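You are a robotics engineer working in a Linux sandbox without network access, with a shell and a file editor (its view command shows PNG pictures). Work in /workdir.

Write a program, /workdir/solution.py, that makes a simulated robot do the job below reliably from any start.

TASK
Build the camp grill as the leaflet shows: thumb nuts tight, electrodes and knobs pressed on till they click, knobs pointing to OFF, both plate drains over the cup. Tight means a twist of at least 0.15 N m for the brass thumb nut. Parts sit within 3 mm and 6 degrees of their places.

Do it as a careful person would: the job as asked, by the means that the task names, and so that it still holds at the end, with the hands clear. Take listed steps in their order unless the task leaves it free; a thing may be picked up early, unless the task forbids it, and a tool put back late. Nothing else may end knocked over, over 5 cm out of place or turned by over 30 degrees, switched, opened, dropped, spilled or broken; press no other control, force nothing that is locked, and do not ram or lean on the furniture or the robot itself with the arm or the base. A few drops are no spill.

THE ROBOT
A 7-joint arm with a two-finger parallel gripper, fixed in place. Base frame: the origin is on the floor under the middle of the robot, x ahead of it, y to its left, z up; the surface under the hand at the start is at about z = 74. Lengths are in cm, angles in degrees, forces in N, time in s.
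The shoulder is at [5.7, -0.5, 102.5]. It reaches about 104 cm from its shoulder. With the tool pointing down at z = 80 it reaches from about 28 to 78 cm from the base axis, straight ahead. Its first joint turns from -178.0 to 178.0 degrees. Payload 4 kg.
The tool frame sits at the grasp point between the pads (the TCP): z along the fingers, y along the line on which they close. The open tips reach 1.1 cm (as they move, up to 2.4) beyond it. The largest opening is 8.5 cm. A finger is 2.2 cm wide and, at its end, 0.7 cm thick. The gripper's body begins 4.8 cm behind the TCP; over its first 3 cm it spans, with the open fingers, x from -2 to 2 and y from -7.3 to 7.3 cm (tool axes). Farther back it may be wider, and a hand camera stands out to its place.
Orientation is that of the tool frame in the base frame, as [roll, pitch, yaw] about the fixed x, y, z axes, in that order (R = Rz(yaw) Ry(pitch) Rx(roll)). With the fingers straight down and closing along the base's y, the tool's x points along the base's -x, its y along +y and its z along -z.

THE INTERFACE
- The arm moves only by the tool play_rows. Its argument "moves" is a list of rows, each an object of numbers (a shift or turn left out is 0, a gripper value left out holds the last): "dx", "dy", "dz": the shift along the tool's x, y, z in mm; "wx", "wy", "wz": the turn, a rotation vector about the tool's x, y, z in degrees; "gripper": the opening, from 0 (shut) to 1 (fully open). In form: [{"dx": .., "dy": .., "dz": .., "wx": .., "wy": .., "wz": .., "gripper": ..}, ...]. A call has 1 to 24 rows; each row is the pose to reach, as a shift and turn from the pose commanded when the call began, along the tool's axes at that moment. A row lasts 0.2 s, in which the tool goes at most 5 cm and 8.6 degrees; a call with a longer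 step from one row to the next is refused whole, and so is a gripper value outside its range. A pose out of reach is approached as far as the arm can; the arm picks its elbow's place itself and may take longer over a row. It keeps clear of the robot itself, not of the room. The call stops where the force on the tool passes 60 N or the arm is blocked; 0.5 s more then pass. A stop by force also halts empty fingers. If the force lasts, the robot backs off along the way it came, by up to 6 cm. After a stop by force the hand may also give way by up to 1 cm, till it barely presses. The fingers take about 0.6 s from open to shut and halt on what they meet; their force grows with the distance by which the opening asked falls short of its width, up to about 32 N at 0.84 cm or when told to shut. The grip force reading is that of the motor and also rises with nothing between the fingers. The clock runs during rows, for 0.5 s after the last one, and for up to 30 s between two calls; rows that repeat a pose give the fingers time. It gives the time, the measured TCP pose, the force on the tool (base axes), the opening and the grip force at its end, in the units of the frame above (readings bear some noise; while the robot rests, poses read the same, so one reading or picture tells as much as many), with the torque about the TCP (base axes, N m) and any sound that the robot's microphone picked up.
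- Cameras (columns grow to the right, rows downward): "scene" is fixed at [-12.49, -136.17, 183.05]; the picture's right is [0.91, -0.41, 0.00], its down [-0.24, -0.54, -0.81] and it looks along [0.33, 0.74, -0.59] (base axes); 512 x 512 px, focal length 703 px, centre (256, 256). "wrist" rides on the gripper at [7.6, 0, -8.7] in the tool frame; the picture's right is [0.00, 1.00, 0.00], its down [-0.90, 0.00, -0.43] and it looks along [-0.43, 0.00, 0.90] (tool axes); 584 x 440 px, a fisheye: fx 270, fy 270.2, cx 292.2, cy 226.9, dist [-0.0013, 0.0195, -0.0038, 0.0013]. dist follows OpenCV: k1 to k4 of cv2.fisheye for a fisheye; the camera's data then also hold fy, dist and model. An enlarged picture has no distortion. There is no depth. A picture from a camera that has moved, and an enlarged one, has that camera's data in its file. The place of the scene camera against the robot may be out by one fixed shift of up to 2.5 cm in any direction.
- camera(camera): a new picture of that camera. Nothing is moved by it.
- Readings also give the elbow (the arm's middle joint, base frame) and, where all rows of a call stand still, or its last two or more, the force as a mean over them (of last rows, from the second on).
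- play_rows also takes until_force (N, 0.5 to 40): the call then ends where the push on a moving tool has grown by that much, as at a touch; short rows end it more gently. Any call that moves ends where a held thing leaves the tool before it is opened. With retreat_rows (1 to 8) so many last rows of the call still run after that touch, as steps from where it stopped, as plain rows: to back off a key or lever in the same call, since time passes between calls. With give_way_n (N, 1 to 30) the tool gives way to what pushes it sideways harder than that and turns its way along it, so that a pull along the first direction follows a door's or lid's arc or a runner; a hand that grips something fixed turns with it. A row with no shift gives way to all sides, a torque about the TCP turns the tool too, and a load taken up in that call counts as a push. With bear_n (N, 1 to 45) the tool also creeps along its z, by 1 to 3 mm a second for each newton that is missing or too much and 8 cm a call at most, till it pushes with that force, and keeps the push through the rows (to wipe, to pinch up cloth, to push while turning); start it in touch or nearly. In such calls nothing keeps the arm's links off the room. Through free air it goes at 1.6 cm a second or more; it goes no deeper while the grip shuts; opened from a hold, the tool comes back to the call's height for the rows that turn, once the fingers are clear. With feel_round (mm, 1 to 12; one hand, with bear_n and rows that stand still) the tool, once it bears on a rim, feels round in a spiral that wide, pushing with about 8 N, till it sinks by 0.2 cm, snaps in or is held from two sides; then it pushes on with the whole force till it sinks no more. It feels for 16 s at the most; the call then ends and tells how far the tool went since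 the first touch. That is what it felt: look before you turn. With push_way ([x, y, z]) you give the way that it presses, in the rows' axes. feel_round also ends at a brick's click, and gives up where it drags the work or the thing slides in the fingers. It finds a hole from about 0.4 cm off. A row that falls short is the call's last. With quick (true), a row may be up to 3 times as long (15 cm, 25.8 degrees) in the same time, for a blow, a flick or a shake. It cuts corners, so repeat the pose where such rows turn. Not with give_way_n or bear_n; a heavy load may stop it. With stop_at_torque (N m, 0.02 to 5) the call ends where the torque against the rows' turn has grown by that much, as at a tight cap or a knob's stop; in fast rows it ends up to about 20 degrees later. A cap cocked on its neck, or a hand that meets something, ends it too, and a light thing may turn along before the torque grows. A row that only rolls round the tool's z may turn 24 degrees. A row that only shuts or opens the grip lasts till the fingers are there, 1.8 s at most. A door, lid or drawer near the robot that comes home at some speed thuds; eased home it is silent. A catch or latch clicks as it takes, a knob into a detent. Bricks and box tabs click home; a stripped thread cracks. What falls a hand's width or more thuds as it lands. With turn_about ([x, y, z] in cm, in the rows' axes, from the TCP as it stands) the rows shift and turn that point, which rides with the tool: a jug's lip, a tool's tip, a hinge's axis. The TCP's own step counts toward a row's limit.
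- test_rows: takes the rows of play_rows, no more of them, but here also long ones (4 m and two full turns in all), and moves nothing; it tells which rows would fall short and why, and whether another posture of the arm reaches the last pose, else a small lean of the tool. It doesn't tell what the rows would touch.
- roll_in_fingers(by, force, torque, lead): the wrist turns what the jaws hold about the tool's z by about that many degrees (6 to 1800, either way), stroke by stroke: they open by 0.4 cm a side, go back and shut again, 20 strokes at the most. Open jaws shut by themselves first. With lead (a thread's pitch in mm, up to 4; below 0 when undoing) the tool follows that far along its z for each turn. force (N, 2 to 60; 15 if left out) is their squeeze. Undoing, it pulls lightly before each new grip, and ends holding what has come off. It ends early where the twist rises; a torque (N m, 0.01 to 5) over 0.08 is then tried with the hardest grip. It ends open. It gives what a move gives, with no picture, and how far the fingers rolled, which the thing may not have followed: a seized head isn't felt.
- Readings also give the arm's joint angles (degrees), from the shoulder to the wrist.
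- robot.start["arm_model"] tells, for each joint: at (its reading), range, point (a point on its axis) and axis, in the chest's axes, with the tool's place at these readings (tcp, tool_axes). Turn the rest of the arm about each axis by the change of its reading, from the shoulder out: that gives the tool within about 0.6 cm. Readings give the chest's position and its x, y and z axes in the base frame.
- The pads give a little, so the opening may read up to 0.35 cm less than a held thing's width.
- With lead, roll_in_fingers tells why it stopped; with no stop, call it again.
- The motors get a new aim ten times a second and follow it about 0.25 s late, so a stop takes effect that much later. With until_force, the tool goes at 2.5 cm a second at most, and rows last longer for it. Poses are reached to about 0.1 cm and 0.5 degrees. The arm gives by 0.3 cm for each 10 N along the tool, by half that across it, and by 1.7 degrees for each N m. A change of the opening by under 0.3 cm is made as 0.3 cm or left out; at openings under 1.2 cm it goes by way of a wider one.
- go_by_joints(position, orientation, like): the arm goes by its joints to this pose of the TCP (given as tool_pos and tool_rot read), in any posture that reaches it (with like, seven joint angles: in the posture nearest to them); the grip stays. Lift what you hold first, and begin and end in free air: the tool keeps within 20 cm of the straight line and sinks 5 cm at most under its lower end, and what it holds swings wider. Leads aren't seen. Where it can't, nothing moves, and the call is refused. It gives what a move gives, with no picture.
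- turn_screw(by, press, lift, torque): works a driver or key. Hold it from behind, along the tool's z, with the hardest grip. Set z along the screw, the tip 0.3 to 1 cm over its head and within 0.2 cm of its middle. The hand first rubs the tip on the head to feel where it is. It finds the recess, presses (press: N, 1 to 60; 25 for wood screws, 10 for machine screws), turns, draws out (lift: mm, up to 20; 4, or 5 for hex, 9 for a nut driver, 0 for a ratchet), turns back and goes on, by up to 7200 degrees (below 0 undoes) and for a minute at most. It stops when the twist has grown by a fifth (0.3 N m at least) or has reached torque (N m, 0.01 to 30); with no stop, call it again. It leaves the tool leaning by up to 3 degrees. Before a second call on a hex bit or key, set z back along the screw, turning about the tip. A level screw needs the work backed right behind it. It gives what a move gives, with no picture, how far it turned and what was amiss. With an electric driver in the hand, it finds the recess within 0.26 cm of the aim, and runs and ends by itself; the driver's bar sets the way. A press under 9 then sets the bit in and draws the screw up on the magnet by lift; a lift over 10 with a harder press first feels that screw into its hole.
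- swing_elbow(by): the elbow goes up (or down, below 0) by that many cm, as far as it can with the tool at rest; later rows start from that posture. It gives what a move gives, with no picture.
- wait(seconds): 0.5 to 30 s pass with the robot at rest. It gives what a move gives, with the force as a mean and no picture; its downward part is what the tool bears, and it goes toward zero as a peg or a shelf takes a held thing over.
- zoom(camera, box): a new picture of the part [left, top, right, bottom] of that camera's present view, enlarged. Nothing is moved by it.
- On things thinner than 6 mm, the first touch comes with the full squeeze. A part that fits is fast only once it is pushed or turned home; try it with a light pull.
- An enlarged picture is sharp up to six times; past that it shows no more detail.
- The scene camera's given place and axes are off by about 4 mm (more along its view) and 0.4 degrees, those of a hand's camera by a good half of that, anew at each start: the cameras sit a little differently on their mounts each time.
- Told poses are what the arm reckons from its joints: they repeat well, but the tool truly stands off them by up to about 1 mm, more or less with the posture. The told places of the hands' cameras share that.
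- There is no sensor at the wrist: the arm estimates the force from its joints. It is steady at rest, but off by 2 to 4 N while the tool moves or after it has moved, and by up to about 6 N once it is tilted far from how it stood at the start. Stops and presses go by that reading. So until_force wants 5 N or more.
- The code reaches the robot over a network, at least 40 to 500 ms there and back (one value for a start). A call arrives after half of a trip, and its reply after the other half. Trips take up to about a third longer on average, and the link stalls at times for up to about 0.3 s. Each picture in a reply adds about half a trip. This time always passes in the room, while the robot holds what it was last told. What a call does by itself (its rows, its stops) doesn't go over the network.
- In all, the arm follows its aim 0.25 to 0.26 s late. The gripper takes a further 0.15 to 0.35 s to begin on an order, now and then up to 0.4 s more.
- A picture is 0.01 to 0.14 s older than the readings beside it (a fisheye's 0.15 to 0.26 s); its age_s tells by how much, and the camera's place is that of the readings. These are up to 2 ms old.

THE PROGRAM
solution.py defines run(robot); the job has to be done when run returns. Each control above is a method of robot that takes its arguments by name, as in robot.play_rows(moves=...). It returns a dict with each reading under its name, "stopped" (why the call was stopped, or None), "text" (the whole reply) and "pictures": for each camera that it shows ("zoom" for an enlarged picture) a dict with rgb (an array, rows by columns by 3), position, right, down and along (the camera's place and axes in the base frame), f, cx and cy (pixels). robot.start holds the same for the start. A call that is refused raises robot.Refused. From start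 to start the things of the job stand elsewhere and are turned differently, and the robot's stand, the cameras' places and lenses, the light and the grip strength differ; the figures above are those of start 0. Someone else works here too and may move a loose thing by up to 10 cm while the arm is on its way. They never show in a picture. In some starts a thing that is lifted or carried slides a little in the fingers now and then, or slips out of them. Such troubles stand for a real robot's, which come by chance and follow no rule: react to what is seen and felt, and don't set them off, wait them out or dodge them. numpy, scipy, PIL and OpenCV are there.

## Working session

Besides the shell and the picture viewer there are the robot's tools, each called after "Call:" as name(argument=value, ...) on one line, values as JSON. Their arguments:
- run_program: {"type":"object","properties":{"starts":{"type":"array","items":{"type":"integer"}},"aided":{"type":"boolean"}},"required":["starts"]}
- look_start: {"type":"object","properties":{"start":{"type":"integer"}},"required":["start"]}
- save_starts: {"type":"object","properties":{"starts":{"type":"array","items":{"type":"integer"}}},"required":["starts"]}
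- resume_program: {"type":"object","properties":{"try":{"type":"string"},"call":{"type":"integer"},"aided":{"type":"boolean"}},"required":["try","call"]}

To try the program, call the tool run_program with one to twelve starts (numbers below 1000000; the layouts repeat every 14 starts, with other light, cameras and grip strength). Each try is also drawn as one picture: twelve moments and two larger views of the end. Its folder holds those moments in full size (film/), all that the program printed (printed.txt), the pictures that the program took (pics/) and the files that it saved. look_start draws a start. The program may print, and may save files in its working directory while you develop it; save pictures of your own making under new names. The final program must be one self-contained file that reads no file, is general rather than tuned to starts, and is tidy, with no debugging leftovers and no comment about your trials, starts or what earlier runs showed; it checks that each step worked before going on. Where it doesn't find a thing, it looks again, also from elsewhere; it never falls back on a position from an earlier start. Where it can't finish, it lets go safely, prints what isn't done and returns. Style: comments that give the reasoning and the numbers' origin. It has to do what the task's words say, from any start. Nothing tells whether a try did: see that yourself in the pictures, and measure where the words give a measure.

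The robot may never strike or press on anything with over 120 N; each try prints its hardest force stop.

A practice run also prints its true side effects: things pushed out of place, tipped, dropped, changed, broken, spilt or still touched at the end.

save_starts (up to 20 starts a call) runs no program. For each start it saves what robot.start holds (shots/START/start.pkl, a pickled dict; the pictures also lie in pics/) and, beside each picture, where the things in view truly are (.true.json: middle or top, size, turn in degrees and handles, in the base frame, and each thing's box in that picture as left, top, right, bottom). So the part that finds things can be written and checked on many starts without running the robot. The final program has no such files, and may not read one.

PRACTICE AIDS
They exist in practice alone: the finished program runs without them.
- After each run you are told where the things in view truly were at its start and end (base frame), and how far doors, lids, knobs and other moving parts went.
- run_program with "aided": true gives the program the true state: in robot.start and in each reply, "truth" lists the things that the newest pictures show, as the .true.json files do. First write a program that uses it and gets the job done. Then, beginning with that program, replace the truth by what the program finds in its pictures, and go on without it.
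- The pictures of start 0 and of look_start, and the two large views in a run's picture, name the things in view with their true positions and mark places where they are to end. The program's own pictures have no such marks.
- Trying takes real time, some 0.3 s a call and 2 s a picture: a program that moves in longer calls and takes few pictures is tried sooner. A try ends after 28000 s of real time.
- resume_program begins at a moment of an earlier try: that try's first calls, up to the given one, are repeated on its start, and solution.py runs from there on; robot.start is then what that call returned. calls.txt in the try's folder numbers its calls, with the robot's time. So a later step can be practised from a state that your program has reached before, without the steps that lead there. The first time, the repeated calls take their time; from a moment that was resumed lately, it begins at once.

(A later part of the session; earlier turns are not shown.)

```bash
cd /workdir && cat src/e_world.py src/f_plans.py
```

```text
# ---------------------------------------------------------------- what stands where, and what the hand may touch

def cloud(shape, spacing):
    """Points all over a shape, from the lines between the corners of each solid."""
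    points = []
    for solid in shape.solids:
        corners = solid.corners[::1 + len(solid.corners) // 40]
        shares = np.linspace(0, 1, int(2 * solid.radius / spacing) + 2)[:, None, None, None]
        points.append((corners[:, None] * shares + corners[None] * (1 - shares)).reshape(-1, 3))
    points = np.concatenate(points)
    cells, first = np.unique(np.floor(points / spacing), axis=0, return_index=True)
    return np.r_[points[first], shape.corners]


@functools.lru_cache(64)
def finger_cloud(opening):
    return cloud(Shape(hand_shape(opening).solids[1:], (), 5.0), 0.45)


@functools.lru_cache(16)
def thing_cloud(kind):
    return cloud(SHAPES[kind], 1.5)


WRIST_CLOUD = cloud(WRIST, 1.5)


class Relief:
    """The height of everything on the table, as maps in which the things are grown sideways by a few margins."""
    CELL, LOW, SIZE = 0.2, np.array([-60.0, -120.0]), (950, 1200)
    MARGINS = (0.8, 0.4, 0.0)

    def __init__(self, things, edge):
        self.level = level = edge[2, 3]
        heights = np.full(self.SIZE, level, np.float32)
        # In front of the table there is open air, but for the robot's stand, whose corners are 22 cm from its middle.
        air = apply(edge, [(-68, 0, 0), (68, 0, 0), (68, -45, 0), (-68, -45, 0)])
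        cv2.fillConvexPoly(heights, np.int32(self.cells(air)[:, ::-1]), level - 20)
        cv2.circle(heights, self.cells(np.zeros(2))[::-1].tolist(), round(28 / self.CELL), level, -1)
        for thing in things:
            for solid in thing.shape.solids:
                cells = (apply(thing.pose, solid.corners)[:, :2] - self.LOW) / self.CELL
                (i0, j0), (i1, j1) = np.clip([cells.min(0), cells.max(0) + 2], 0, self.SIZE).astype(int)
                normals = solid.planes[:, :3] @ thing.pose[:3, :3].T
                room = (normals @ thing.pose[:3, 3] - solid.planes[:, 3] + 0.03
                        - (self.LOW + self.CELL * np.mgrid[i0:i1, j0:j1].transpose(1, 2, 0)) @ normals[:, :2].T)
                slope = np.where(np.abs(normals[:, 2]) < 1e-4, 1e-4, normals[:, 2])
                top, bottom = (room / slope)[..., slope > 0].min(-1), (room / slope)[..., slope < 0].max(-1)
                heights[i0:i1, j0:j1] = np.maximum(heights[i0:i1, j0:j1], np.where(top > bottom, top, 0))
        self.maps = {margin: cv2.dilate(heights, cv2.getStructuringElement(cv2.MORPH_ELLIPSE, (2 * round(margin / self.CELL) + 1,) * 2))
                     for margin in (*self.MARGINS, 1.6)}

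    def cells(self, points):
        return np.clip(np.rint((points[..., :2] - self.LOW) / self.CELL), 0, np.subtract(self.SIZE, 1)).astype(int)

    def under(self, points, margin):
        cells = self.cells(points)
        return self.maps[margin][cells[..., 0], cells[..., 1]]

    def above(self, points, margin):
        """How far the lowest of these points is above what lies under it."""
        return float((points[:, 2] - self.under(points, margin)).min(initial=99))

    def room(self, T, opening):
        """The margin that the fingers have round them at this pose, or None where the hand would touch."""
        wrist = apply(T, WRIST_CLOUD)
        # The low wooden stands, up to 2 cm high, may be missing from the maps.
        if self.above(wrist[wrist[:, 2] < self.level + 2], 0.8) > 5 and self.above(wrist, 0.8) > 0.2:
            fingers = apply(T, finger_cloud(round(opening, 1)))
            return next((margin for margin in self.MARGINS if self.above(fingers, margin) > -0.02), None)


# What is on the table besides the box, the large things first: they are found most surely, and hide the others.
KIT = {'leaflet': 1, 'flat plate': 1, 'ribbed plate': 1, 'back guard': 1, 'side guard': 2, 'tent': 2, 'knob': 2, 'burner': 2, 'cup': 1,
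       'block': 1, 'nut': 2, 'electrode': 2}
GUARDS = ('back guard', 'side guard')
# Under these scores, about a third of what the thing itself gets, a find is taken for clutter.
LIKELY = collections.defaultdict(lambda: 0.18, {'full rack': 0.06, 'side guard': 0.25, 'back guard': 0.25, 'knob': 0.1, 'cup': 0.08, 'nut': 0.12,
                                                'electrode': 0.06})


class World:
    def __init__(self, box, wood, overview):
        self.box, self.level, self.wood = box, box.pose[2, 3], wood
        self.things = [box]
        self.misses = []  # places where a part was thought to be and was not
        self.lost = {}  # for each kind, where one of it was last known to be
        self.table = overview.table(box.middle)
        overview.keep_to(self.table)
        self.bare, self.plain = overview.bare_places()
        # The middle of the table's edge on the robot's side, with y inward.
        near_side = min((self.table + np.roll(self.table, 1, axis=0)) / 2, key=np.linalg.norm)
        self.edge = flat_pose(*near_side, self.level, heading(self.table.mean(0) - near_side) - 90)
        self.edge = fit(SHAPES['table edge'], self.edge, overview.pictures, in_axes(self.edge, [(0, 0.4, 0, 0, 0, 0), (0, 0, 0, 0, 0, 0.4)]))[0]

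    def all(self, kind):
        return [thing for thing in self.things if thing.kind == kind]

    def loose(self, kinds):
        return [thing for thing in self.things if thing.kind in kinds and not thing.placed]

    def lacks(self, kind):
        return KIT[kind] - len(self.all(kind))

    def doubt(self, thing):
        return sum(np.linalg.norm(thing.middle - miss) < 1.5 for miss in self.misses)

    def lose(self, thing):
        self.things.remove(thing)
        self.lost[thing.kind] = thing.middle

    def racked(self):
        return [guard for guard in self.loose(GUARDS) for rack in self.all('rack')
                if angle(guard.pose[:3, 2], EZ) < 10 and np.linalg.norm((guard.pose - rack.pose)[:3, 3]) < 5]

    def riders(self, base):
        return self.racked() if base.kind == 'rack' else [thing for thing in self.things if thing.placed and base is self.box]

    def assembly(self, base):
        """The box with all that is fitted to it, as one thing; in the end little of the box itself is left to see."""
        whole = Thing(base.kind, base.pose)
        whole.parts = self.riders(base) + [base]
        if whole.parts[1:]:
            whole.shape = Shape([Solid(apply(inv(base.pose) @ part.pose, solid.rings), solid.drawn)
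                                 for part in whole.parts for solid in part.shape.solids], (), 0.25)
        return whole

    def shift(self, base, T):
        """Moves the box with what is fitted to it, or the rack with its guards."""
        for thing in self.riders(base) + [base]:
            thing.pose = T @ inv(base.pose) @ thing.pose

    def on_table(self, points, margin):
        """Which points lie over the table, were it larger by a margin."""
        sides = self.table[[1, 3]] - self.table[0]
        return (np.abs((points[..., :2] - self.table.mean(0)) @ unit(sides).T) < np.linalg.norm(sides, axis=1) / 2 + margin).all(-1)

    def relief(self, *without):
        return Relief([thing for thing in self.things if thing not in without], self.edge)

    def take_stock(self, overview):
        """Adds to the list those of the missing things that an overview shows."""
        overview.keep_to(self.table)
        for thing in self.things:
            if thing.kind not in ('rack', 'cradle'):
                overview.remove(thing)
        for kind in filter(self.lacks, KIT):
            look = 'plate' if 'plate' in kind else 'full rack' if kind == 'back guard' and self.lacks('side guard') == 2 else kind
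            found = recognise(overview, look, (2 if look == 'plate' else self.lacks(kind)) + bool(self.misses))
            for score, thing in sorted(((score * 0.6 ** self.doubt(thing), thing) for score, thing in found), key=lambda x: -x[0]):
                log('found', thing.kind, thing.pose[:2, 3], heading(thing.pose[:3, 0]), score)
                if score > LIKELY[look] and self.lacks(kind if look == 'full rack' else thing.kind):
                    overview.remove(thing)
                    if look == 'full rack':
                        self.things = [t for t in self.things if t.kind != 'rack'] + [Thing(part, thing.pose @ T) for part, T in IN_RACK]
                    else:
                        self.things.append(thing)


def lowered(path, relief, points, load):
    """The same way, no higher than need be, lest a slip end in a long fall. 4 cm still clears any loose part that is not on the maps."""
    heights = np.array([T[2, 3] for T in path])
    spare = [0] + [min(relief.above(apply(T, points), 1.6) - 1.7, apply(T, load)[:, 2].min() - relief.level - 4) for T in path[1:-1]] + [0]
    steps = np.arange(len(path))
    needed = (heights - spare - 0.8 * np.abs(steps[:, None] - steps)).max(1)  # with ramps up to what is high
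    return [shifted(T, by * EZ) for T, by in zip(path, np.minimum(needed - heights, 0))]


def route(model, relief, start, goal, opening, load):
    """Finely spaced poses from start to goal: up, round the robot and down, as low and as direct as is clear.

    load holds the points of a carried thing in the tool frame.
    """
    a, b = model.polar(start), model.polar(goal)
    points = np.r_[WRIST_CLOUD, finger_cloud(round(opening, 1))[::6], load]
    # Near its ends the way may be as tight as the ends themselves are.
    ends = [(T, min(1.5, relief.above(apply(T, points), 1.6)) - 0.1) for T in (start, goal)]
    far = max(a[1], b[1])
    radii = [far] + [r for r in (far - 3, 64, 52, 42) if 40 < r < far]
    for rise, radius in sorted(itertools.product((0, 1.5, 3, 6, 10, 15, 22), radii), key=lambda x: x[0] + (far - x[1]) / 2):
        tops = [np.r_[v[0], min(v[1], radius), max(a[2], b[2]) + rise, v[3:]] for v in (a, b)]
        for top in tops:
            top[3:5] *= 1 if radius > min(60, far - 1) else 0.4
        stops = [a, *tops, b]
        path = [start] + [model.from_polar(u + (v - u) * t) for u, v in zip(stops, stops[1:])
                          for t in np.linspace(0, 1, int(np.abs((v - u) / [2, 1.5, 1.5, 3, 3, 6]).max()) + 2)[1:]]
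        path = lowered(path, relief, points, load) if len(load) else path
        least = min(0, model.ease(start), model.ease(goal)) - 1
        if all(model.ease(T) > least and relief.above(apply(T, points), 1.6) >
               min([1.5] + [gap for end, gap in ends if np.linalg.norm((T - end)[:2, 3]) < 1]) for T in path):
            return path
    raise Trouble('there is no clear way')


# ---------------------------------------------------------------- grasps, and the moves that take a thing to its place

class Grasp:
    """A tool pose in a thing's frame, on a part of it that is `width` across. `cost` ranks it among the others."""

    def __init__(self, point, camera_heading, lean, width, lowest, cost=0.0, rest=np.eye(4), final=True, roll=0.0, slack=0.9):
        # A lean turns the tool about the closing line, above 0 with the camera up. The pads' lowest corner comes down
        # to `lowest`, and the stretch of the pads that lies at the point's height is centred on the point.
        R = hand_down(camera_heading) @ rot(EY, lean)
        end, ahead = tip(width), towards(camera_heading)
        outline = np.array([(-1.1, 0, end - PAD_LENGTH), (-1.1, 0, end), (1.1, 0, end), (1.1, 0, end - PAD_LENGTH)]) @ R.T
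        outline = np.linspace(outline, np.roll(outline, -1, axis=0), 80).reshape(-1, 3)
        lift = lowest - outline[:, 2].min()
        along = outline[np.abs(outline[:, 2] + lift - point[2]) < 0.03] @ ahead
        place = np.array([point[0], point[1], lift]) - (along.min() + along.max()) / 2 * ahead
        self.pose = inv(rest) @ turned(pose(R, place), rot(ahead, roll), np.array(point))
        self.width, self.final, self.roll = width, final, abs(roll)
        self.gap = width + slack  # the opening on the way in and out
        self.cost = cost + abs(lean) / 10 + abs(roll) / 3


def plate_grasps(s):
    """A side wall is pinched down to the plate's floor, abreast of its weight. The inner one is free only for the first plate."""
    walls = [((-s * 7.4, 0.6, 1.9), 90, 0), ((s * 7.4, 0.6, 1.9), 90, 6)] + [((0, 9.35, 1.9), 0, 10)] * (s > 0)  # ribs run up to the back wall
    return [Grasp(point, way + turn, lean, 0.35, 1.1, cost + abs(lean) / 10)
            for point, way, cost in walls for turn in (0, 180) for lean in (0, 10, -10, 20, 30)]


def guard_grasps():
    return [Grasp((-lean / 15, 0, 7.0), 0, lean, 0.3, 6.0, abs(lean) / 30, slack=1.9) for lean in (0, 15, -15, 30, 40)]


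# Grasps that are not `final` cannot set the part into the grill; they serve to fetch it from afar or to turn it.
GRASPS = {
    'burner': [Grasp((0, y, 0), way, lean, 1.8, lowest, cost + (y < -1) * 2 + (way < 0) * 2, roll=roll) for y in (-0.9, -3) for way in (90, -90)
               for lean in (0, -12, 12, -25, 25) for roll, lowest, cost in ((0, -0.65, 0), (0, -0.4, 1), (-6, -0.4, 1), (6, -0.4, 1))],
    'nut': [Grasp((0, 0, 1.5), 0, 0, 2.15, 0.95)] + [Grasp((0, 0, 1.3), 0, lean, 2.15, 0.3, final=False) for lean in (-15, 15, 30, 42, 54)],
    # Lying, the electrode is taken from over its pin, so that the hand is still above it once it stands.
    'electrode': [Grasp((0, y, 0.65), -90 * np.sign(lean), lean, 1.3, 0.12, cost - abs(lean) / 10, LYING)
                  for lean, y, cost in ((-40, 1.2, 1), (-35, 1.25, 1.5), (50, 1.05, 1), (57, 1.05, 1.5))] +
                 [Grasp((0, 0.85, 0.65), way, lean, 1.3, 0.15, 0, LYING, False) for way in (90, -90) for lean in (0, -15, 15, 30, 42)] +
                 [Grasp((0, 0, 1.0), 0, lean, 1.3, 0.3) for lean in (0, 12, 24)] +
                 [Grasp((0, 0.85, 0.65), way, 0, 1.3, 0.35, 0, LYING, False, roll) for way in (90, -90) for roll in (-10, 10)],
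    'tent': [Grasp((0, y, 0.7), 90, lean, 4.82, lowest, abs(y) / 2 + cost, slack=slack) for y in (0, -1.6, 1.6) for lean in (0, -12, 15, 30)
             for lowest, slack, cost in ((0.15, 1.0, 0), (0.4, 0.6, 4))],
    'knob': [Grasp((0, -0.1, 2.3), way, lean, 1.14, 1.78, final=abs(lean) < 20) for way in (90, -90) for lean in (0, 15, 30)] +
            [Grasp((0, 0, 0.6), way, lean, 3.82, 0.15, 2, final=False) for way in range(0, 360, 45) for lean in (0, 20, 35, 48)],
    'cup': [Grasp((0, 0, 3.0), 90, lean, 5.6, 2.3) for lean in (0, 12)] +
           [Grasp((0, 0, 2.5), way, lean, width, 1.5, 1, final=False) for way, width in ((90, 5.6), (0, 3.8)) for lean in (0, 20, 35, 48)],
    'flat plate': plate_grasps(1), 'ribbed plate': plate_grasps(-1),
    'back guard': guard_grasps(), 'side guard': guard_grasps(),
    # One of the rack's outer cheeks, with the pads' tips stopping short of the guard behind it.
    'rack': [Grasp((x, y, 1.4), 90, lean, 1.6, 0.15) for x in (-4, 4) for lean, y in ((30, -5.15), (42, -5.3))],
}
# How many turns about its own z leave a thing the same.
TWINS = {'nut': 6, 'electrode': 24, 'tent': 2, 'cup': 2, 'back guard': 2, 'side guard': 2, 'rack': 2}
HOVER = 7.0
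RUN_UP = 4.0  # the fingers come at a fallen part along their own length, from this far

# One pick and place. `base` is the box or the wooden block where the part ends up in one of them, and None on the table.
Move = collections.namedtuple('Move', 'grasp start end base')


def backed(tool):
    return shifted(tool, -RUN_UP * tool[:3, 2])


def effort(model, relief, tool, opening):
    """What it costs to have the hand at a pose, for being near things or near the joints' limits; infinite where it cannot be."""
    ease = min(model.ease(tool), model.ease(shifted(tool, HOVER * EZ)))
    room = relief.room(tool, opening) if ease > 0 else None
    return np.inf if room is None else 4 * (0.8 - room) + max(0, 25 - ease) / 6 + abs(model.polar(tool)[5]) / 300


def holds(model, relief, kind, place, final=False, fallen=False):
    """For each grasp that works on a thing at this place: its cost there, and the twin of the pose that goes with it."""
    count, found = TWINS.get(kind, 1), {}
    # A guard has 4 degrees of play in its rack and its clips; leaning it by 3 lets the arm reach 2 cm further.
    place, leans = (upright(place), (0, -3, 3)) if kind in GUARDS and angle(place[:3, 2], EZ) < 8 else (place, (0,))
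    twins = [(place @ pose(rot(EZ, 360 * k / count) @ rot(EX, lean)), abs(lean)) for k in range(count) for lean in leans]
    for index, grasp in enumerate(GRASPS[kind]):
        for T, extra in twins if grasp.final or not final else ():
            tool = T @ grasp.pose
            roll = abs(angle(tool[:3, 1], EZ) - 90)
            if tool[2, 2] < 0.1 and relief.room(backed(tool), grasp.gap) is not None if fallen else roll < grasp.roll + 7.5 and tool[2, 2] < -0.5:
                cost = grasp.cost / 2 + extra + effort(model, relief, tool, grasp.gap) + fallen * roll / 15
                if cost < found.get(index, (np.inf,))[0]:
                    found[index] = cost, T
    return found


def bare_spots(world, model, relief, thing):
    """Four places in easy reach with room for the fingers, preferably where the table was seen to be free of unlisted things."""
    reach, spots = np.linalg.norm((world.bare - model.column)[:, :2], axis=1), []
    disc = np.concatenate([circle(0, 0, 0.1, r) for r in np.arange(0, min(thing.shape.radius, 3.5) + 3, 1.5)])
    for spot in world.bare[np.argsort(np.abs(reach - 56) + 0.15 * np.linalg.norm(world.bare - thing.middle, axis=1) + 10 * ~world.plain)]:
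        if len(spots) < 4 and all(np.linalg.norm(spot - other) > 9 for other in spots) and relief.above(spot + disc, 1.6) > 0:
            spots.append(spot)
    return spots


def fits_in(relief, kind, T, margin=0.8):
    return relief.above(apply(T, thing_cloud(kind)), margin) > -0.2


def resting_places(world, model, relief, thing):
    """Where a thing may be set down on its way, to be taken afresh: on the table, or an electrode in the block."""
    rest = LYING if thing.kind == 'electrode' else flat_pose(0, 0, -thing.shape.corners[:, 2].min())
    spots = [] if thing.kind in GUARDS else bare_spots(world, model, relief, thing)
    places = [flat_pose(*spot, heading(spot - model.column) + yaw) @ rest for spot in spots for yaw in range(0, 360, 45)]
    # Slanting pads reach a little below the electrode's shoulder, so it is left to sink the last bit by itself.
    holes = [(stand.pose @ flat_pose(x, 0, BLOCK_TOP + 0.5), stand) for stand in world.all('block') for x in (-BLOCK_HOLE_X, BLOCK_HOLE_X)]
    return [(T, None) for T in places if fits_in(relief, thing.kind, T, 1.6)] + \
        [(T, stand) for T, stand in holes if thing.kind == 'electrode' and relief.above(T[None, :3, 3], 0.4) > 0]


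def plan(world, model, thing, goal):
    """The cheapest chain of moves that brings a thing to its goal, as (cost, moves); each move costs 6 by itself."""
    relief = world.relief(thing)
    here, there = holds(model, relief, thing.kind, thing.pose, fallen=thing.fallen), holds(model, relief, thing.kind, goal, True)

    def joined(so_far, taken, set_down, base):
        cost, i = min(((taken[i][0] + set_down[i][0] + 6, i) for i in taken if i in set_down), default=(np.inf, None))
        return so_far[0] + cost, [] if i is None else so_far[1] + [Move(GRASPS[thing.kind][i], taken[i][1], set_down[i][1], base)]

    def cheapest(chains):
        return min(chains, key=lambda chain: chain[0])

    best = joined((0, []), here, there, world.box)
    if best[0] > 13 and here and there:
        stops = [(holds(model, relief, thing.kind, T), base) for T, base in resting_places(world, model, relief, thing)]
        once = [joined((0, []), here, *stop) for stop in stops]
        twice = [cheapest(joined(chain, before[0], *stop) for chain, before in zip(once, stops)) for stop in stops]
        best = cheapest([best] + [joined(chain, stop[0], there, world.box) for chain, stop in zip(once + twice, stops * 2)])
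    return best if np.isfinite(best[0]) else (np.inf, [])


def pair_up(world, model, places):
    """Pairs the loose parts of a step with its open places, as (cost, part, index of the place); 99 stands for no way."""
    loose = world.loose(dict(places))
    costs = {(thing, i): min(99, plan(world, model, thing, world.box.pose @ T)[0])
             for thing in loose for i, (kind, T) in enumerate(places) if thing.kind == kind}
    pairings = [[(costs.get((thing, i), 999), thing, i) for i, thing in enumerate(order)] for order in itertools.permutations(loose, len(places))]
    return sorted(min(pairings, key=lambda pairs: sum(pair[0] for pair in pairs)), key=lambda pair: pair[0])


def nearer_place(world, model, rack, guards):
    """The shortest clear slide of the rack after which the hand reaches all of its guards, as a move."""
    relief = world.relief(rack, *guards)
    here = holds(model, relief, 'rack', rack.pose)
    points = np.concatenate([apply(thing.pose, thing_cloud(thing.kind)) for thing in [rack] + guards]) + 0.1 * EZ
    home = heading(model.column - rack.middle)
    slides = itertools.product(range(6, 27, 2), range(-75, 76, 15), range(-45, 46, 15))
    for far, way, turn in sorted(slides, key=lambda x: x[0] + abs(x[2]) / 4 + abs(x[1]) / 50):
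        T = shifted(turned(rack.pose, rot(EZ, turn), rack.middle), far * towards(home + way))
        if all(any(model.ease(shifted(T @ inv(rack.pose) @ upright(guard.pose) @ half @ grasp.pose, HOVER * EZ)) > 0
                   for grasp in GRASPS[guard.kind][:3] for half in HALF_TURNS) for guard in guards[::-1]) and \
                all(relief.above(apply(between(rack.pose, T, t) @ inv(rack.pose), points), 1.6) > 0 for t in np.linspace(0.3, 1, 8)):
            there = holds(model, relief, 'rack', T)
            for i in sorted(here, key=lambda i: here[i][0]):
                if i in there:
                    return Move(GRASPS['rack'][i], here[i][1], T @ inv(rack.pose) @ here[i][1], None)
    raise Trouble('the rack cannot be brought into reach')


# The leaflet's steps 2 to 9: the parts of each, with their poses in the box's frame.
STEPS = {
    'burners on their studs': [('burner', flat_pose(s * BURNER_X, STUD_Y - TAB_HOLE_Y, BURNER_Z)) for s in (-1, 1)],
    'thumb nuts tight': [('nut', flat_pose(s * BURNER_X, STUD_Y, BURNER_Z + 0.2)) for s in (-1, 1)],
    'electrodes clicked in': [('electrode', flat_pose(s * SOCKET_X, SOCKET_Y, SOCKET_TOP)) for s in (-1, 1)],
    'heat tents on their saddles': [('tent', flat_pose(s * BURNER_X, 0.11, SADDLE_TOP)) for s in (-1, 1)],
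    'knobs clicked on at OFF': [('knob', flat_pose(s * STEM_X, STEM_Y, DECK_TOP + 0.53)) for s in (-1, 1)],
    'drip cup in its recess': [('cup', flat_pose(0, RECESS_Y, RECESS_FLOOR))],
    'plates draining over the cup': [(kind, flat_pose(s * 7.7, 2.08, RIM_TOP - 0.8)) for kind, s in (('flat plate', -1), ('ribbed plate', 1))],
    'wind guards in their clips': [('back guard', flat_pose(0, BACK_SLOT_Y, CLIP_FLOOR))] +
                                  [('side guard', flat_pose(s * SIDE_SLOT_X, SIDE_SLOT_Y, CLIP_FLOOR, 90)) for s in (-1, 1)],
}
```

```bash
cd /workdir && cat src/c_arm.py src/b_shapes.py
```

```text
# ---------------------------------------------------------------- the arm

class Trouble(Exception):
    """A step did not work out; the caller may look again and retry."""


class Kinematics:
    """The arm as two links in an upright plane with the elbow up, used to plan only poses that it can take."""

    def __init__(self, start):
        model = start['arm_model']
        chest = pose(np.array(start['chest axes']).T, start['chest position'])
        points, axes = apply(chest, model['point']), unit(np.array(model['axis']) @ chest[:3, :3].T)
        self.limits = np.array(model['range'])
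        self.column = points[0] * [1, 1, 0]
        self.shoulder = self.column + points[1, 2] * EZ
        self.upper, self.fore = abs((points[3] - points[1]) @ axes[2]), abs((points[5] - points[3]) @ axes[4])
        self.hand = abs((apply(chest, model['tcp']) - points[5]) @ axes[6])

    def polar(self, T):
        """A tool pose as bearing, radius and height about the first joint, lean (2) and the camera's heading.

        Straight lines in these numbers go round the robot and never cross the last joint's end stop.
        """
        bearing = heading(T[:3, 3] - self.column)
        R = rot(EZ, -bearing) @ T[:3, :3]
        lean = align(-EZ, R[:, 2])
        radius = np.linalg.norm((T[:3, 3] - self.column)[:2])
        return np.array([bearing, radius, T[2, 3], *rotvec(lean)[:2], heading(lean.T @ R[:, 0])])

    def from_polar(self, v):
        lean = Rotation.from_rotvec([v[3], v[4], 0], degrees=True).as_matrix()
        return pose(rot(EZ, v[0]) @ lean @ hand_down(v[5]), self.column + v[1] * towards(v[0]) + v[2] * EZ)

    def joints(self, T):
        """The joint angles for a tool pose, or None where the wrist is out of the links' reach."""
        wrist = T[:3, 3] - self.hand * T[:3, 2] - self.shoulder
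        span = np.linalg.norm(wrist)
        if not abs(self.upper - self.fore) < span < self.upper + self.fore:
            return None
        elbow = np.degrees(np.arccos((span ** 2 - self.upper ** 2 - self.fore ** 2) / (2 * self.upper * self.fore)))
        shoulder = angle(wrist, EZ) - np.degrees(np.arccos((span ** 2 + self.upper ** 2 - self.fore ** 2) / (2 * self.upper * span)))
        R = (rot(EZ, heading(wrist)) @ rot(EY, shoulder + elbow)).T @ T[:3, :3]
        return np.array([heading(wrist), shoulder, 0, elbow, -heading(R[:, 2]), angle(R[:, 2], EZ), heading(R[2])])

    def ease(self, T):
        """How many degrees the tightest joint has left; the elbow should also stay bent by 15 degrees, and ahead of the shoulder."""
        joints = self.joints(T)
        if joints is None:
            return -99.0
        turn = self.polar(T)[5]
        joints[6] = turn + wrap(joints[6] - turn)
        # The arm may hold its elbow out sideways, which takes up some of the last joint's range.
        return min(np.min([joints - self.limits[:, 0], self.limits[:, 1] - joints] - 8 * np.eye(7)[6]),
                   joints[1], joints[3] - 15, 100 - abs(joints[4]), 176 - abs(turn))


class Arm:
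    """Moves and pictures in terms of the pads' true pose, which is the told one times a fixed offset."""

    def __init__(self, robot):
        self.robot = robot
        self.model = Kinematics(robot.start)
        self.offset, self.mount = np.eye(4), np.eye(4)
        self.holding = 0.0  # the width of what is held
        self.clicked = False
        self.read(robot.start)
        self.lens = Picture(robot.start['pictures']['wrist'])
        self.camera = inv(self.told) @ self.lens.told

    def read(self, reply, aim=None):
        self.reply = reply
        self.told = pose(Rotation.from_euler('xyz', reply['tool_rot'], degrees=True).as_matrix(), reply['tool_pos'])
        self.width = reply['grip_width']
        self.clicked |= any(line.startswith('heard') and ('snap' in line or 'click' in line) for line in reply['text'].splitlines())
        # Rows count from the pose last commanded, which differs from the one read while something pushes on the hand.
        self.aim = self.pose if aim is None else aim

    @property
    def pose(self):
        return self.told @ self.offset

    def play(self, poses, opening=None, **options):
        moves = []
        for T in poses:
            step = self.offset @ inv(self.aim) @ T @ inv(self.offset)
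            moves.append(dict(zip(('dx', 'dy', 'dz', 'wx', 'wy', 'wz'), np.r_[10 * step[:3, 3], rotvec(step)].round(4).tolist())))
            if opening is not None:
                moves[-1]['gripper'] = float(np.clip(opening / FULL_OPENING, 0, 1))
        reply = self.robot.play_rows(moves=moves, **options)
        self.read(reply, None if reply['stopped'] or 'out of reach' in reply['text'] or 'bear_n' in options else poses[-1])
        if self.holding and ('left the tool' in reply['text'] or self.width < 0.4 * self.holding):
            self.holding = 0.0
            raise Trouble('it slipped out of the fingers')
        return reply

    def follow(self, path, speed=1.0, opening=None, strict=True):
        """Goes through free air along finely spaced poses, gathering and losing speed over three rows."""
        # A row may be 5 cm and 8.6 degrees long; a tenth is kept in hand for the arm's own errors.
        rows = np.cumsum([0] + [max(np.linalg.norm((b - a)[:3, 3]) / 4.5, np.linalg.norm(rotvec(inv(a) @ b)) / 7.6) / speed + 1e-6
                                for a, b in zip(path, path[1:])])
        for part in np.array_split(np.arange(len(path) - 1), int(rows[-1] // 17) + 1):
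            start, end = rows[part[0]], rows[part[-1] + 1]
            count = next(n for n in range(1, 99) if sum(min(1, (i + 1) / 3, (n - i) / 3) for i in range(n)) >= end - start)
            steps = np.cumsum([min(1, (i + 1) / 3, (count - i) / 3) for i in range(count)])
            places = np.interp(start + steps / steps[-1] * (end - start), rows, np.arange(len(path)))
            poses = [between(path[int(x)], path[min(int(x) + 1, len(path) - 1)], x % 1) for x in places]
            reply = self.play(poses + poses[-1:] * int(end == rows[-1]), opening)
            if reply['stopped'] or (strict and 'out of reach' in reply['text']):
                raise Trouble(f"the arm was stopped on its way: {reply['stopped'] or 'out of reach'}")
        # The joints stick and slip by some 0.4 mm about the command, anew in each move, so only a share of a small error lasts.
        self.aim = between(self.aim, self.pose, 0.4 if near(self.aim, self.pose, 0.25, 1) else 1)

    def go(self, T, speed=1.0, strict=True):
        self.follow([between(self.aim, T, t) for t in np.linspace(0, 1, 25)], speed, strict=strict)

    def push(self, T, force, pace):
        """Goes straight on, by `pace` cm a row, till the push has grown by `force`."""
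        start = self.aim
        count = int(np.clip(max(np.linalg.norm((T - start)[:3, 3]) / pace, np.linalg.norm(rotvec(inv(start) @ T)) / 6) + 1, 1, 23))
        stopped = self.play([between(start, T, (i + 1) / count) for i in range(count)], until_force=force)['stopped']
        if stopped:  # the command then lies on the line, as far along as the tool got
            way = (T - start)[:3, 3]
            self.aim = between(start, T, (self.pose - start)[:3, 3] @ way / (way @ way + 1e-4))
        return stopped

    def touch(self, T, force=6.0, pace=0.45):
        """Goes straight on till something is in the way; returns by how many cm it fell short.

        The force reading wanders by 4 N, so a stop counts only if a second push gets no further.
        """
        way, short = unit((T - self.pose)[:3, 3]), np.inf
        while True:
            stopped = self.push(T, force, pace)
            before, short = short, float((T - self.pose)[:3, 3] @ way)
            if not stopped or short < 0.12 or before - short < 0.12:
                return short
            pace = min(pace, 0.2)

    def drag(self, stroke):
        """Bears down with 7 N and draws the hand along; sideways it gives way well before the box would slide, at 15 N."""
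        start, count = self.aim, min(20, int(np.linalg.norm(stroke) / 0.3) + 1)
        self.play([start] * 3 + [shifted(start, stroke * (i + 1) / count) for i in range(count)],
                  bear_n=7, give_way_n=9, push_way=(-start[2, :3]).tolist())

    def grip(self, opening):
        self.holding = 0.0
        self.play([self.aim], opening)

    def raise_elbow(self):
        """The arm lets its elbow drift sideways as the hand rolls; upright, it has the reach that was planned for."""
        if abs(self.reply['joint angles'][2]) > 25:
            self.read(self.robot.swing_elbow(by=30))

    def reset(self, T):
        """Goes to a pose by the joints, which brings the elbow back into the upright plane."""
        told = T @ inv(self.offset)
        self.read(self.robot.go_by_joints(position=told[:3, 3].tolist(), like=self.model.joints(told).tolist(),
                                          orientation=Rotation.from_matrix(told[:3, :3]).as_euler('xyz', degrees=True).tolist()))

    def look(self, points=None):
        """A wrist picture, enlarged round these points if there are any."""
        if points is None:
            data = self.robot.camera(camera='wrist')['pictures']['wrist']
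        else:
            self.lens.told, self.lens.mount = self.told @ self.camera, self.mount
            pixels, size = self.lens.pixel(points), np.array(self.lens.rgb.shape[1::-1])
            low, high = (np.clip(x, 0.12 * size, 0.88 * size) for x in (pixels.min(0), pixels.max(0)))
            half = np.maximum((high - low) / 2 + 6, size / 12)  # more than six times shows no more detail
            box = np.r_[np.maximum((low + high) / 2 - half, 0), np.minimum((low + high) / 2 + half, size)]
            data = self.robot.zoom(camera='wrist', box=box.tolist())['pictures']['zoom']
        picture = Picture(data, self.mount)
        picture.blockers = [(hand_shape(round(self.width, 1)), self.pose, 0.08)]
        return picture


# ---------------------------------------------------------------- the kit, as measured in enlarged pictures
# The box's frame has its origin on the table under the box's middle, x to the right and y to the back.

BURNER_X, BURNER_Z, STUD_Y, STUD_TOP = 7.7, 4.0, 7.72, 5.4
SOCKET_X, SOCKET_Y, SOCKET_TOP = 3.0, 0.11, 3.63
STEM_X, STEM_Y, STEM_TOP, DECK_TOP = 9.2, -9.5, 7.18, 5.32
SADDLE_TOP, FENCE_TOP, RIM_TOP, RECESS_Y, RECESS_FLOOR = 4.4, 5.0, 7.5, -8.73, 3.4
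SIDE_SLOT_X, SIDE_SLOT_Y, BACK_SLOT_Y, CLIP_FLOOR, CLIP_TOP = 16.06, 2.71, 12.26, 4.0, 6.0
TAB_HOLE_Y, BLOCK_HOLE_X, BLOCK_TOP, RACK_FLOOR, RACK_PITCH = 5.9, 2.2, 1.8, 0.6, 3.5
PORTS = [pose(rot(EY, side)) @ flat_pose(0, 0.7 * i - 4.95, 0.9) for i in range(12) for side in (-32, 32)]


def box_shape():
    solids = [block(-15.5, 15.5, -6.3, 11.7, 1.63, 2.13), block(-0.3, 0.3, -6.02, 11.42, 2.13, RIM_TOP),
              block(-15.5, 15.5, -6.3, -6.02, 2.13, RIM_TOP), block(-15.5, 15.5, 11.42, 11.7, 2.13, RIM_TOP),
              block(-2.9, 2.9, -10.75, -6.72, 1.63, RECESS_FLOOR), block(-2.9, 2.9, -12.3, -10.75, 1.63, 4.58),
              block(-2.9, 2.9, -6.72, -6.3, 1.63, 4.58)]
    marks = []
    for s in (-1, 1):
        x = s * BURNER_X
        solids += [block(s * 15.22, s * 15.5, -6.3, 11.7, 2.13, RIM_TOP), block(s * 2.9, s * 15.5, -12.3, -6.3, 1.63, DECK_TOP),
                   lathe([(0.8, 2.13), (0.8, 3.85)], x, STUD_Y), lathe([(0.25, 3.85), (0.25, STUD_TOP)], x, STUD_Y, count=16),
                   lathe([(0.8, 2.13), (0.8, SOCKET_TOP)], s * SOCKET_X, SOCKET_Y)]
        solids.append(prism([(0.4 * towards(a))[:2] + (s * STEM_X, STEM_Y) for a in range(-45, 226, 27)], DECK_TOP, STEM_TOP))
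        marks.append(mark(circle(s * SOCKET_X, SOCKET_Y, SOCKET_TOP, 0.39, 16), EZ))
        for inner, outer, end in ((-3.51, -4.85, -5.13), (3.73, 5.07, 5.35)):  # the saddles and their fences
            solids.append(block(x - 1, x + 1, inner, outer, 2.13, 3.12))
            for u in (-1, 1):
                solids += [block(x + u, x + u * 2.81, inner, outer, 2.13, SADDLE_TOP),
                           block(x + u * 2.52, x + u * 2.81, inner, end, SADDLE_TOP, FENCE_TOP),
                           block(x + u * 1.41, x + u * 2.52, outer, end, SADDLE_TOP, FENCE_TOP)]
        for a, b, end in ((-3.19, -1.42, -3.49), (8.61, 6.83, 8.91)):  # each clip has two cheeks and an end
            solids += [block(s * 15.5, s * 15.82, a, b, 3, CLIP_TOP), block(s * 16.3, s * 16.57, a, b, 3, CLIP_TOP),
                       block(s * 15.5, s * 16.57, a, end, 3, CLIP_TOP)]
        solids += [block(s * 7.21, s * 9, 11.7, 12.02, 3, CLIP_TOP), block(s * 7.21, s * 9, 12.5, 12.77, 3, CLIP_TOP),
                   block(s * 9, s * 9.3, 11.7, 12.77, 3, CLIP_TOP)]
    return Shape(solids, marks, 0.25)


def burner_shape():
    tab = [(-1.1, 3.5), (1.1, 3.5), (1.1, 6.6), (0.6, 7.1), (-0.6, 7.1), (-1.1, 6.6)]
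    solids = [lathe([(0.9, -7.15), (0.9, 3.3), (0.39, 4.1)], along_y=True), prism(tab, -0.2, 0.2)]
    marks = [mark(circle(0, TAB_HOLE_Y, s * 0.2, 0.365, 16), s * EZ) for s in (-1, 1)]
    marks += [mark(circle(0, 0, -6.25, 0.91)[:, [0, 2, 1]], circle(0, 0, 0, 1)[:, [0, 2, 1]])]  # the edge of the brass ring
    marks += [mark(apply(T, circle(0, 0, 0, 0.1, 6)), T[:3, 2]) for T in PORTS]
    return Shape(solids, marks, 0.15)


def plate_shape(drain_side):
    s = drain_side
    solids = [block(-7.55, 7.55, -8.27, 9.5, 0.8, 1.1), block(-7.55, 7.55, 9.15, 9.5, 1.1, 2.7),
              block(-7.55, -7.2, -8.27, 9.5, 1.1, 2.7), block(7.2, 7.55, -8.27, 9.5, 1.1, 2.7),
              block(-s * 7.55, s * 4.73, -8.27, -7.92, 1.1, 2.7), block(s * 4.92, s * 7.06, -9.46, -8.27, 0.8, 1.1)]
    solids += [block(a * 7.25, a * 5.75, y, y - np.sign(y) * 1.5, 0, 0.8, drawn=False) for a in (-1, 1) for y in (-7.97, 9.2)]
    solids += [block(x - 0.27, x + 0.27, -5.9, 8.2, 1.1, 1.45) for x in 1.6 * (np.arange(8) - 3.5) if s < 0]
    return Shape(solids, (), 0.25)


def nut_shape():
    a = np.arange(36) * np.pi / 18
    rings = [np.c_[np.outer(1.08 + 0.14 * np.cos(6 * a) - less, [1, 1]) * np.c_[np.cos(a), np.sin(a)], np.full(36, z)]
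             for less, z in ((0, 0.8), (0, 1.95))]
    return Shape([lathe([(0.75, 0), (0.75, 0.8)]), Solid(rings)], [mark(circle(0, 0, 1 + s, 0.335, 16), s * EZ) for s in (-1, 1)], 0.08)


def knob_shape():
    bar = [(-0.57, -1.63), (0.57, -1.63), (0.57, 1.08), (0, 1.75), (-0.57, 1.08)]
    return Shape([lathe([(1.91, 0), (1.91, 0.9), (1.5, 1.69)], count=32), prism(bar, 1.69, 2.75)],
                 [mark([(-0.3, 0.45, 2.75), (0.3, 0.45, 2.75), (0, 1.4, 2.75)], EZ), mark(circle(0, 0, 0, 0.38, 16), -EZ)], 0.1)


def tent_shape():
    skirt, roof = [(2.41, 0), (2.41, 1.08), (2.21, 0.95), (2.21, 0)], [(2.41, 1.08), (0, 2.15), (0, 1.93), (2.21, 0.95)]
    return Shape([prism(np.multiply(outline, (s, 1)), -4.85, 4.85, (0, 2, 1)) for outline in (skirt, roof) for s in (-1, 1)], (), 0.15)


def cup_shape():
    walls = [block(s * 2.52, s * 2.8, -1.9, 1.9, 0.3, 3.6) for s in (-1, 1)] + \
            [block(-2.52, 2.52, s * 1.62, s * 1.9, 0.3, 3.6) for s in (-1, 1)]
    return Shape([block(-2.8, 2.8, -1.9, 1.9, 0, 0.3)] + walls, (), 0.15)


def guard_sheet(half, y=0.0, z=0.0):
    outline = np.array([(-half, 0), (half, 0), (half, 6.8), (half - 1.2, 8), (1.2 - half, 8), (-half, 6.8)])
    return prism(outline + (0, z), y - 0.15, y + 0.15, (0, 2, 1))


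def guard_shape(half):
    """Seen edge on, only the short edges across the sheet tell where it ends, so they are given more weight."""
    sheet = guard_sheet(half)
    across = sheet.edges[np.abs(sheet.edges[:, 0, 1] - sheet.edges[:, 1, 1]) > 0.2]
    return Shape([sheet], [across] * 5, 0.2)


def rack_solids():
    spans = ((-4.82, -3.7), (-3.3, -0.2), (0.2, 3.3), (3.7, 4.82))
    return [block(-5.5, 5.5, -4.82, 4.82, 0, RACK_FLOOR)] + [block(s * 3.2, s * 4.8, a, b, RACK_FLOOR, 2.05) for s in (-1, 1) for a, b in spans]


SHAPES = {
    'box': box_shape(),
    'burner': burner_shape(),
    'nut': nut_shape(),
    'electrode': Shape([lathe([(0.24, -1.3), (0.32, -1.05), (0.32, 0)], count=16), lathe([(0.65, 0), (0.65, 1.7), (0.4, 2.0)]),
                        lathe([(0.08, 2.0), (0.08, 2.8)], count=6)], (), 0.08),
    'tent': tent_shape(),
    'knob': knob_shape(),
    'cup': cup_shape(),
    'flat plate': plate_shape(1),
    'ribbed plate': plate_shape(-1),
    'back guard': guard_shape(8.9),
    'side guard': guard_shape(5.8),
    'rack': Shape(rack_solids(), (), 0.15),
    'full rack': Shape(rack_solids() + [guard_sheet(half, i * RACK_PITCH, RACK_FLOOR) for i, half in ((-1, 8.9), (0, 5.8), (1, 5.8))], (), 0.25),
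    'block': Shape([block(-4.2, 4.2, -2, 2, 0, BLOCK_TOP)],
                   [mark(circle(s * BLOCK_HOLE_X, 0, BLOCK_TOP, 0.42, 16), EZ) for s in (-1, 1)], 0.15),
    'cradle': Shape([block(-5, 5, -6, 6, 0, 0.55)] + [block(a, b, y - 0.4, y + 0.4, 0.55, 1.38) for y in (-3, 3)
                                                      for a, b in ((-4.4, -3.47), (-1.55, 1.55), (3.47, 4.4))], (), 0.2),
    'table edge': Shape([block(-60, 60, 0, 5, -0.1, -0.05, drawn=False)], [mark([(-60, 0, 0), (60, 0, 0)], EZ)], 1.0),
    'leaflet': Shape([prism([(0, 0), (15.25, 26.4), (15.5, 26.25), (0.25, -0.15)], -20.9, 20.9, (1, 2, 0))], (), 1.0),
}


# ---------------------------------------------------------------- the hand (tool frame), from its pictures

FULL_OPENING, PAD_HALF_WIDTH, PAD_LENGTH = 8.53, 1.1, 3.76


def tip(opening):
    """How far the pads reach beyond the TCP: they swing on links 5.7 cm long, and reach 1.1 cm when open."""
    return np.sqrt(5.715 ** 2 - (3.7 - (FULL_OPENING - opening) / 2) ** 2) - 3.256


def pads_shape(opening):
    """Each pad is a layer of rubber on a light metal plate."""
    end, half = tip(opening), opening / 2 + 0.01
    outline = [(-1.1, end - PAD_LENGTH), (1.1, end - PAD_LENGTH), (1.1, end - 0.35), (0.75, end), (-0.75, end), (-1.1, end - 0.35)]
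    return Shape([prism(outline, s * (half + a), s * (half + b), (0, 2, 1)) for s in (-1, 1) for a, b in ((0, 0.156), (0.156, 0.665))], (), 0.08)


@functools.lru_cache(64)
def hand_shape(opening):
    """The palm and the fingers: all of the hand that its camera sees."""
    end, half = tip(opening), opening / 2
    solids = [block(-1.6, 1.6, -3.8, 3.8, -9, -4.8)]
    for s in (-1, 1):
        knuckle = [(half + 0.4, end - 3.6), (half + 1.9, end - 3.6), (half + 3.2, end - 5.2), (6.2 + 0.16 * half, -7), (6.2, -9.5), (0.5, -7)]
        solids += [block(-1.1, 1.1, s * half, s * (half + 0.7), end - PAD_LENGTH, end),
                   block(-0.75, 0.75, s * (half + 0.7), s * (half + 1.4), end - PAD_LENGTH, end - 0.6),
                   prism(np.array(knuckle) * [s, 1], -1.5, 1.5, (1, 2, 0))]
    return Shape(solids, (), 1.0)


# Behind the fingers: the palm, the gripper's body, the wrist, a plug's housing, and two cameras.
WRIST = Shape([block(-2, 2, -3.8, 3.8, -9, -4.8), lathe([(3.8, -14), (3.8, -8.7)], count=12), lathe([(4.7, -36), (4.7, -14)], count=12),
               block(-5.3, -3.3, -1.6, 1.6, -12, -8.7), block(3.3, 7.7, -4.3, 4.3, -17, -14.5),
               prism([(3.3, -12), (9.8, -12), (9.8, -8), (8.6, -8), (3.3, -9.2)], -2.2, 2.2, (0, 2, 1))], (), 1.0)
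```

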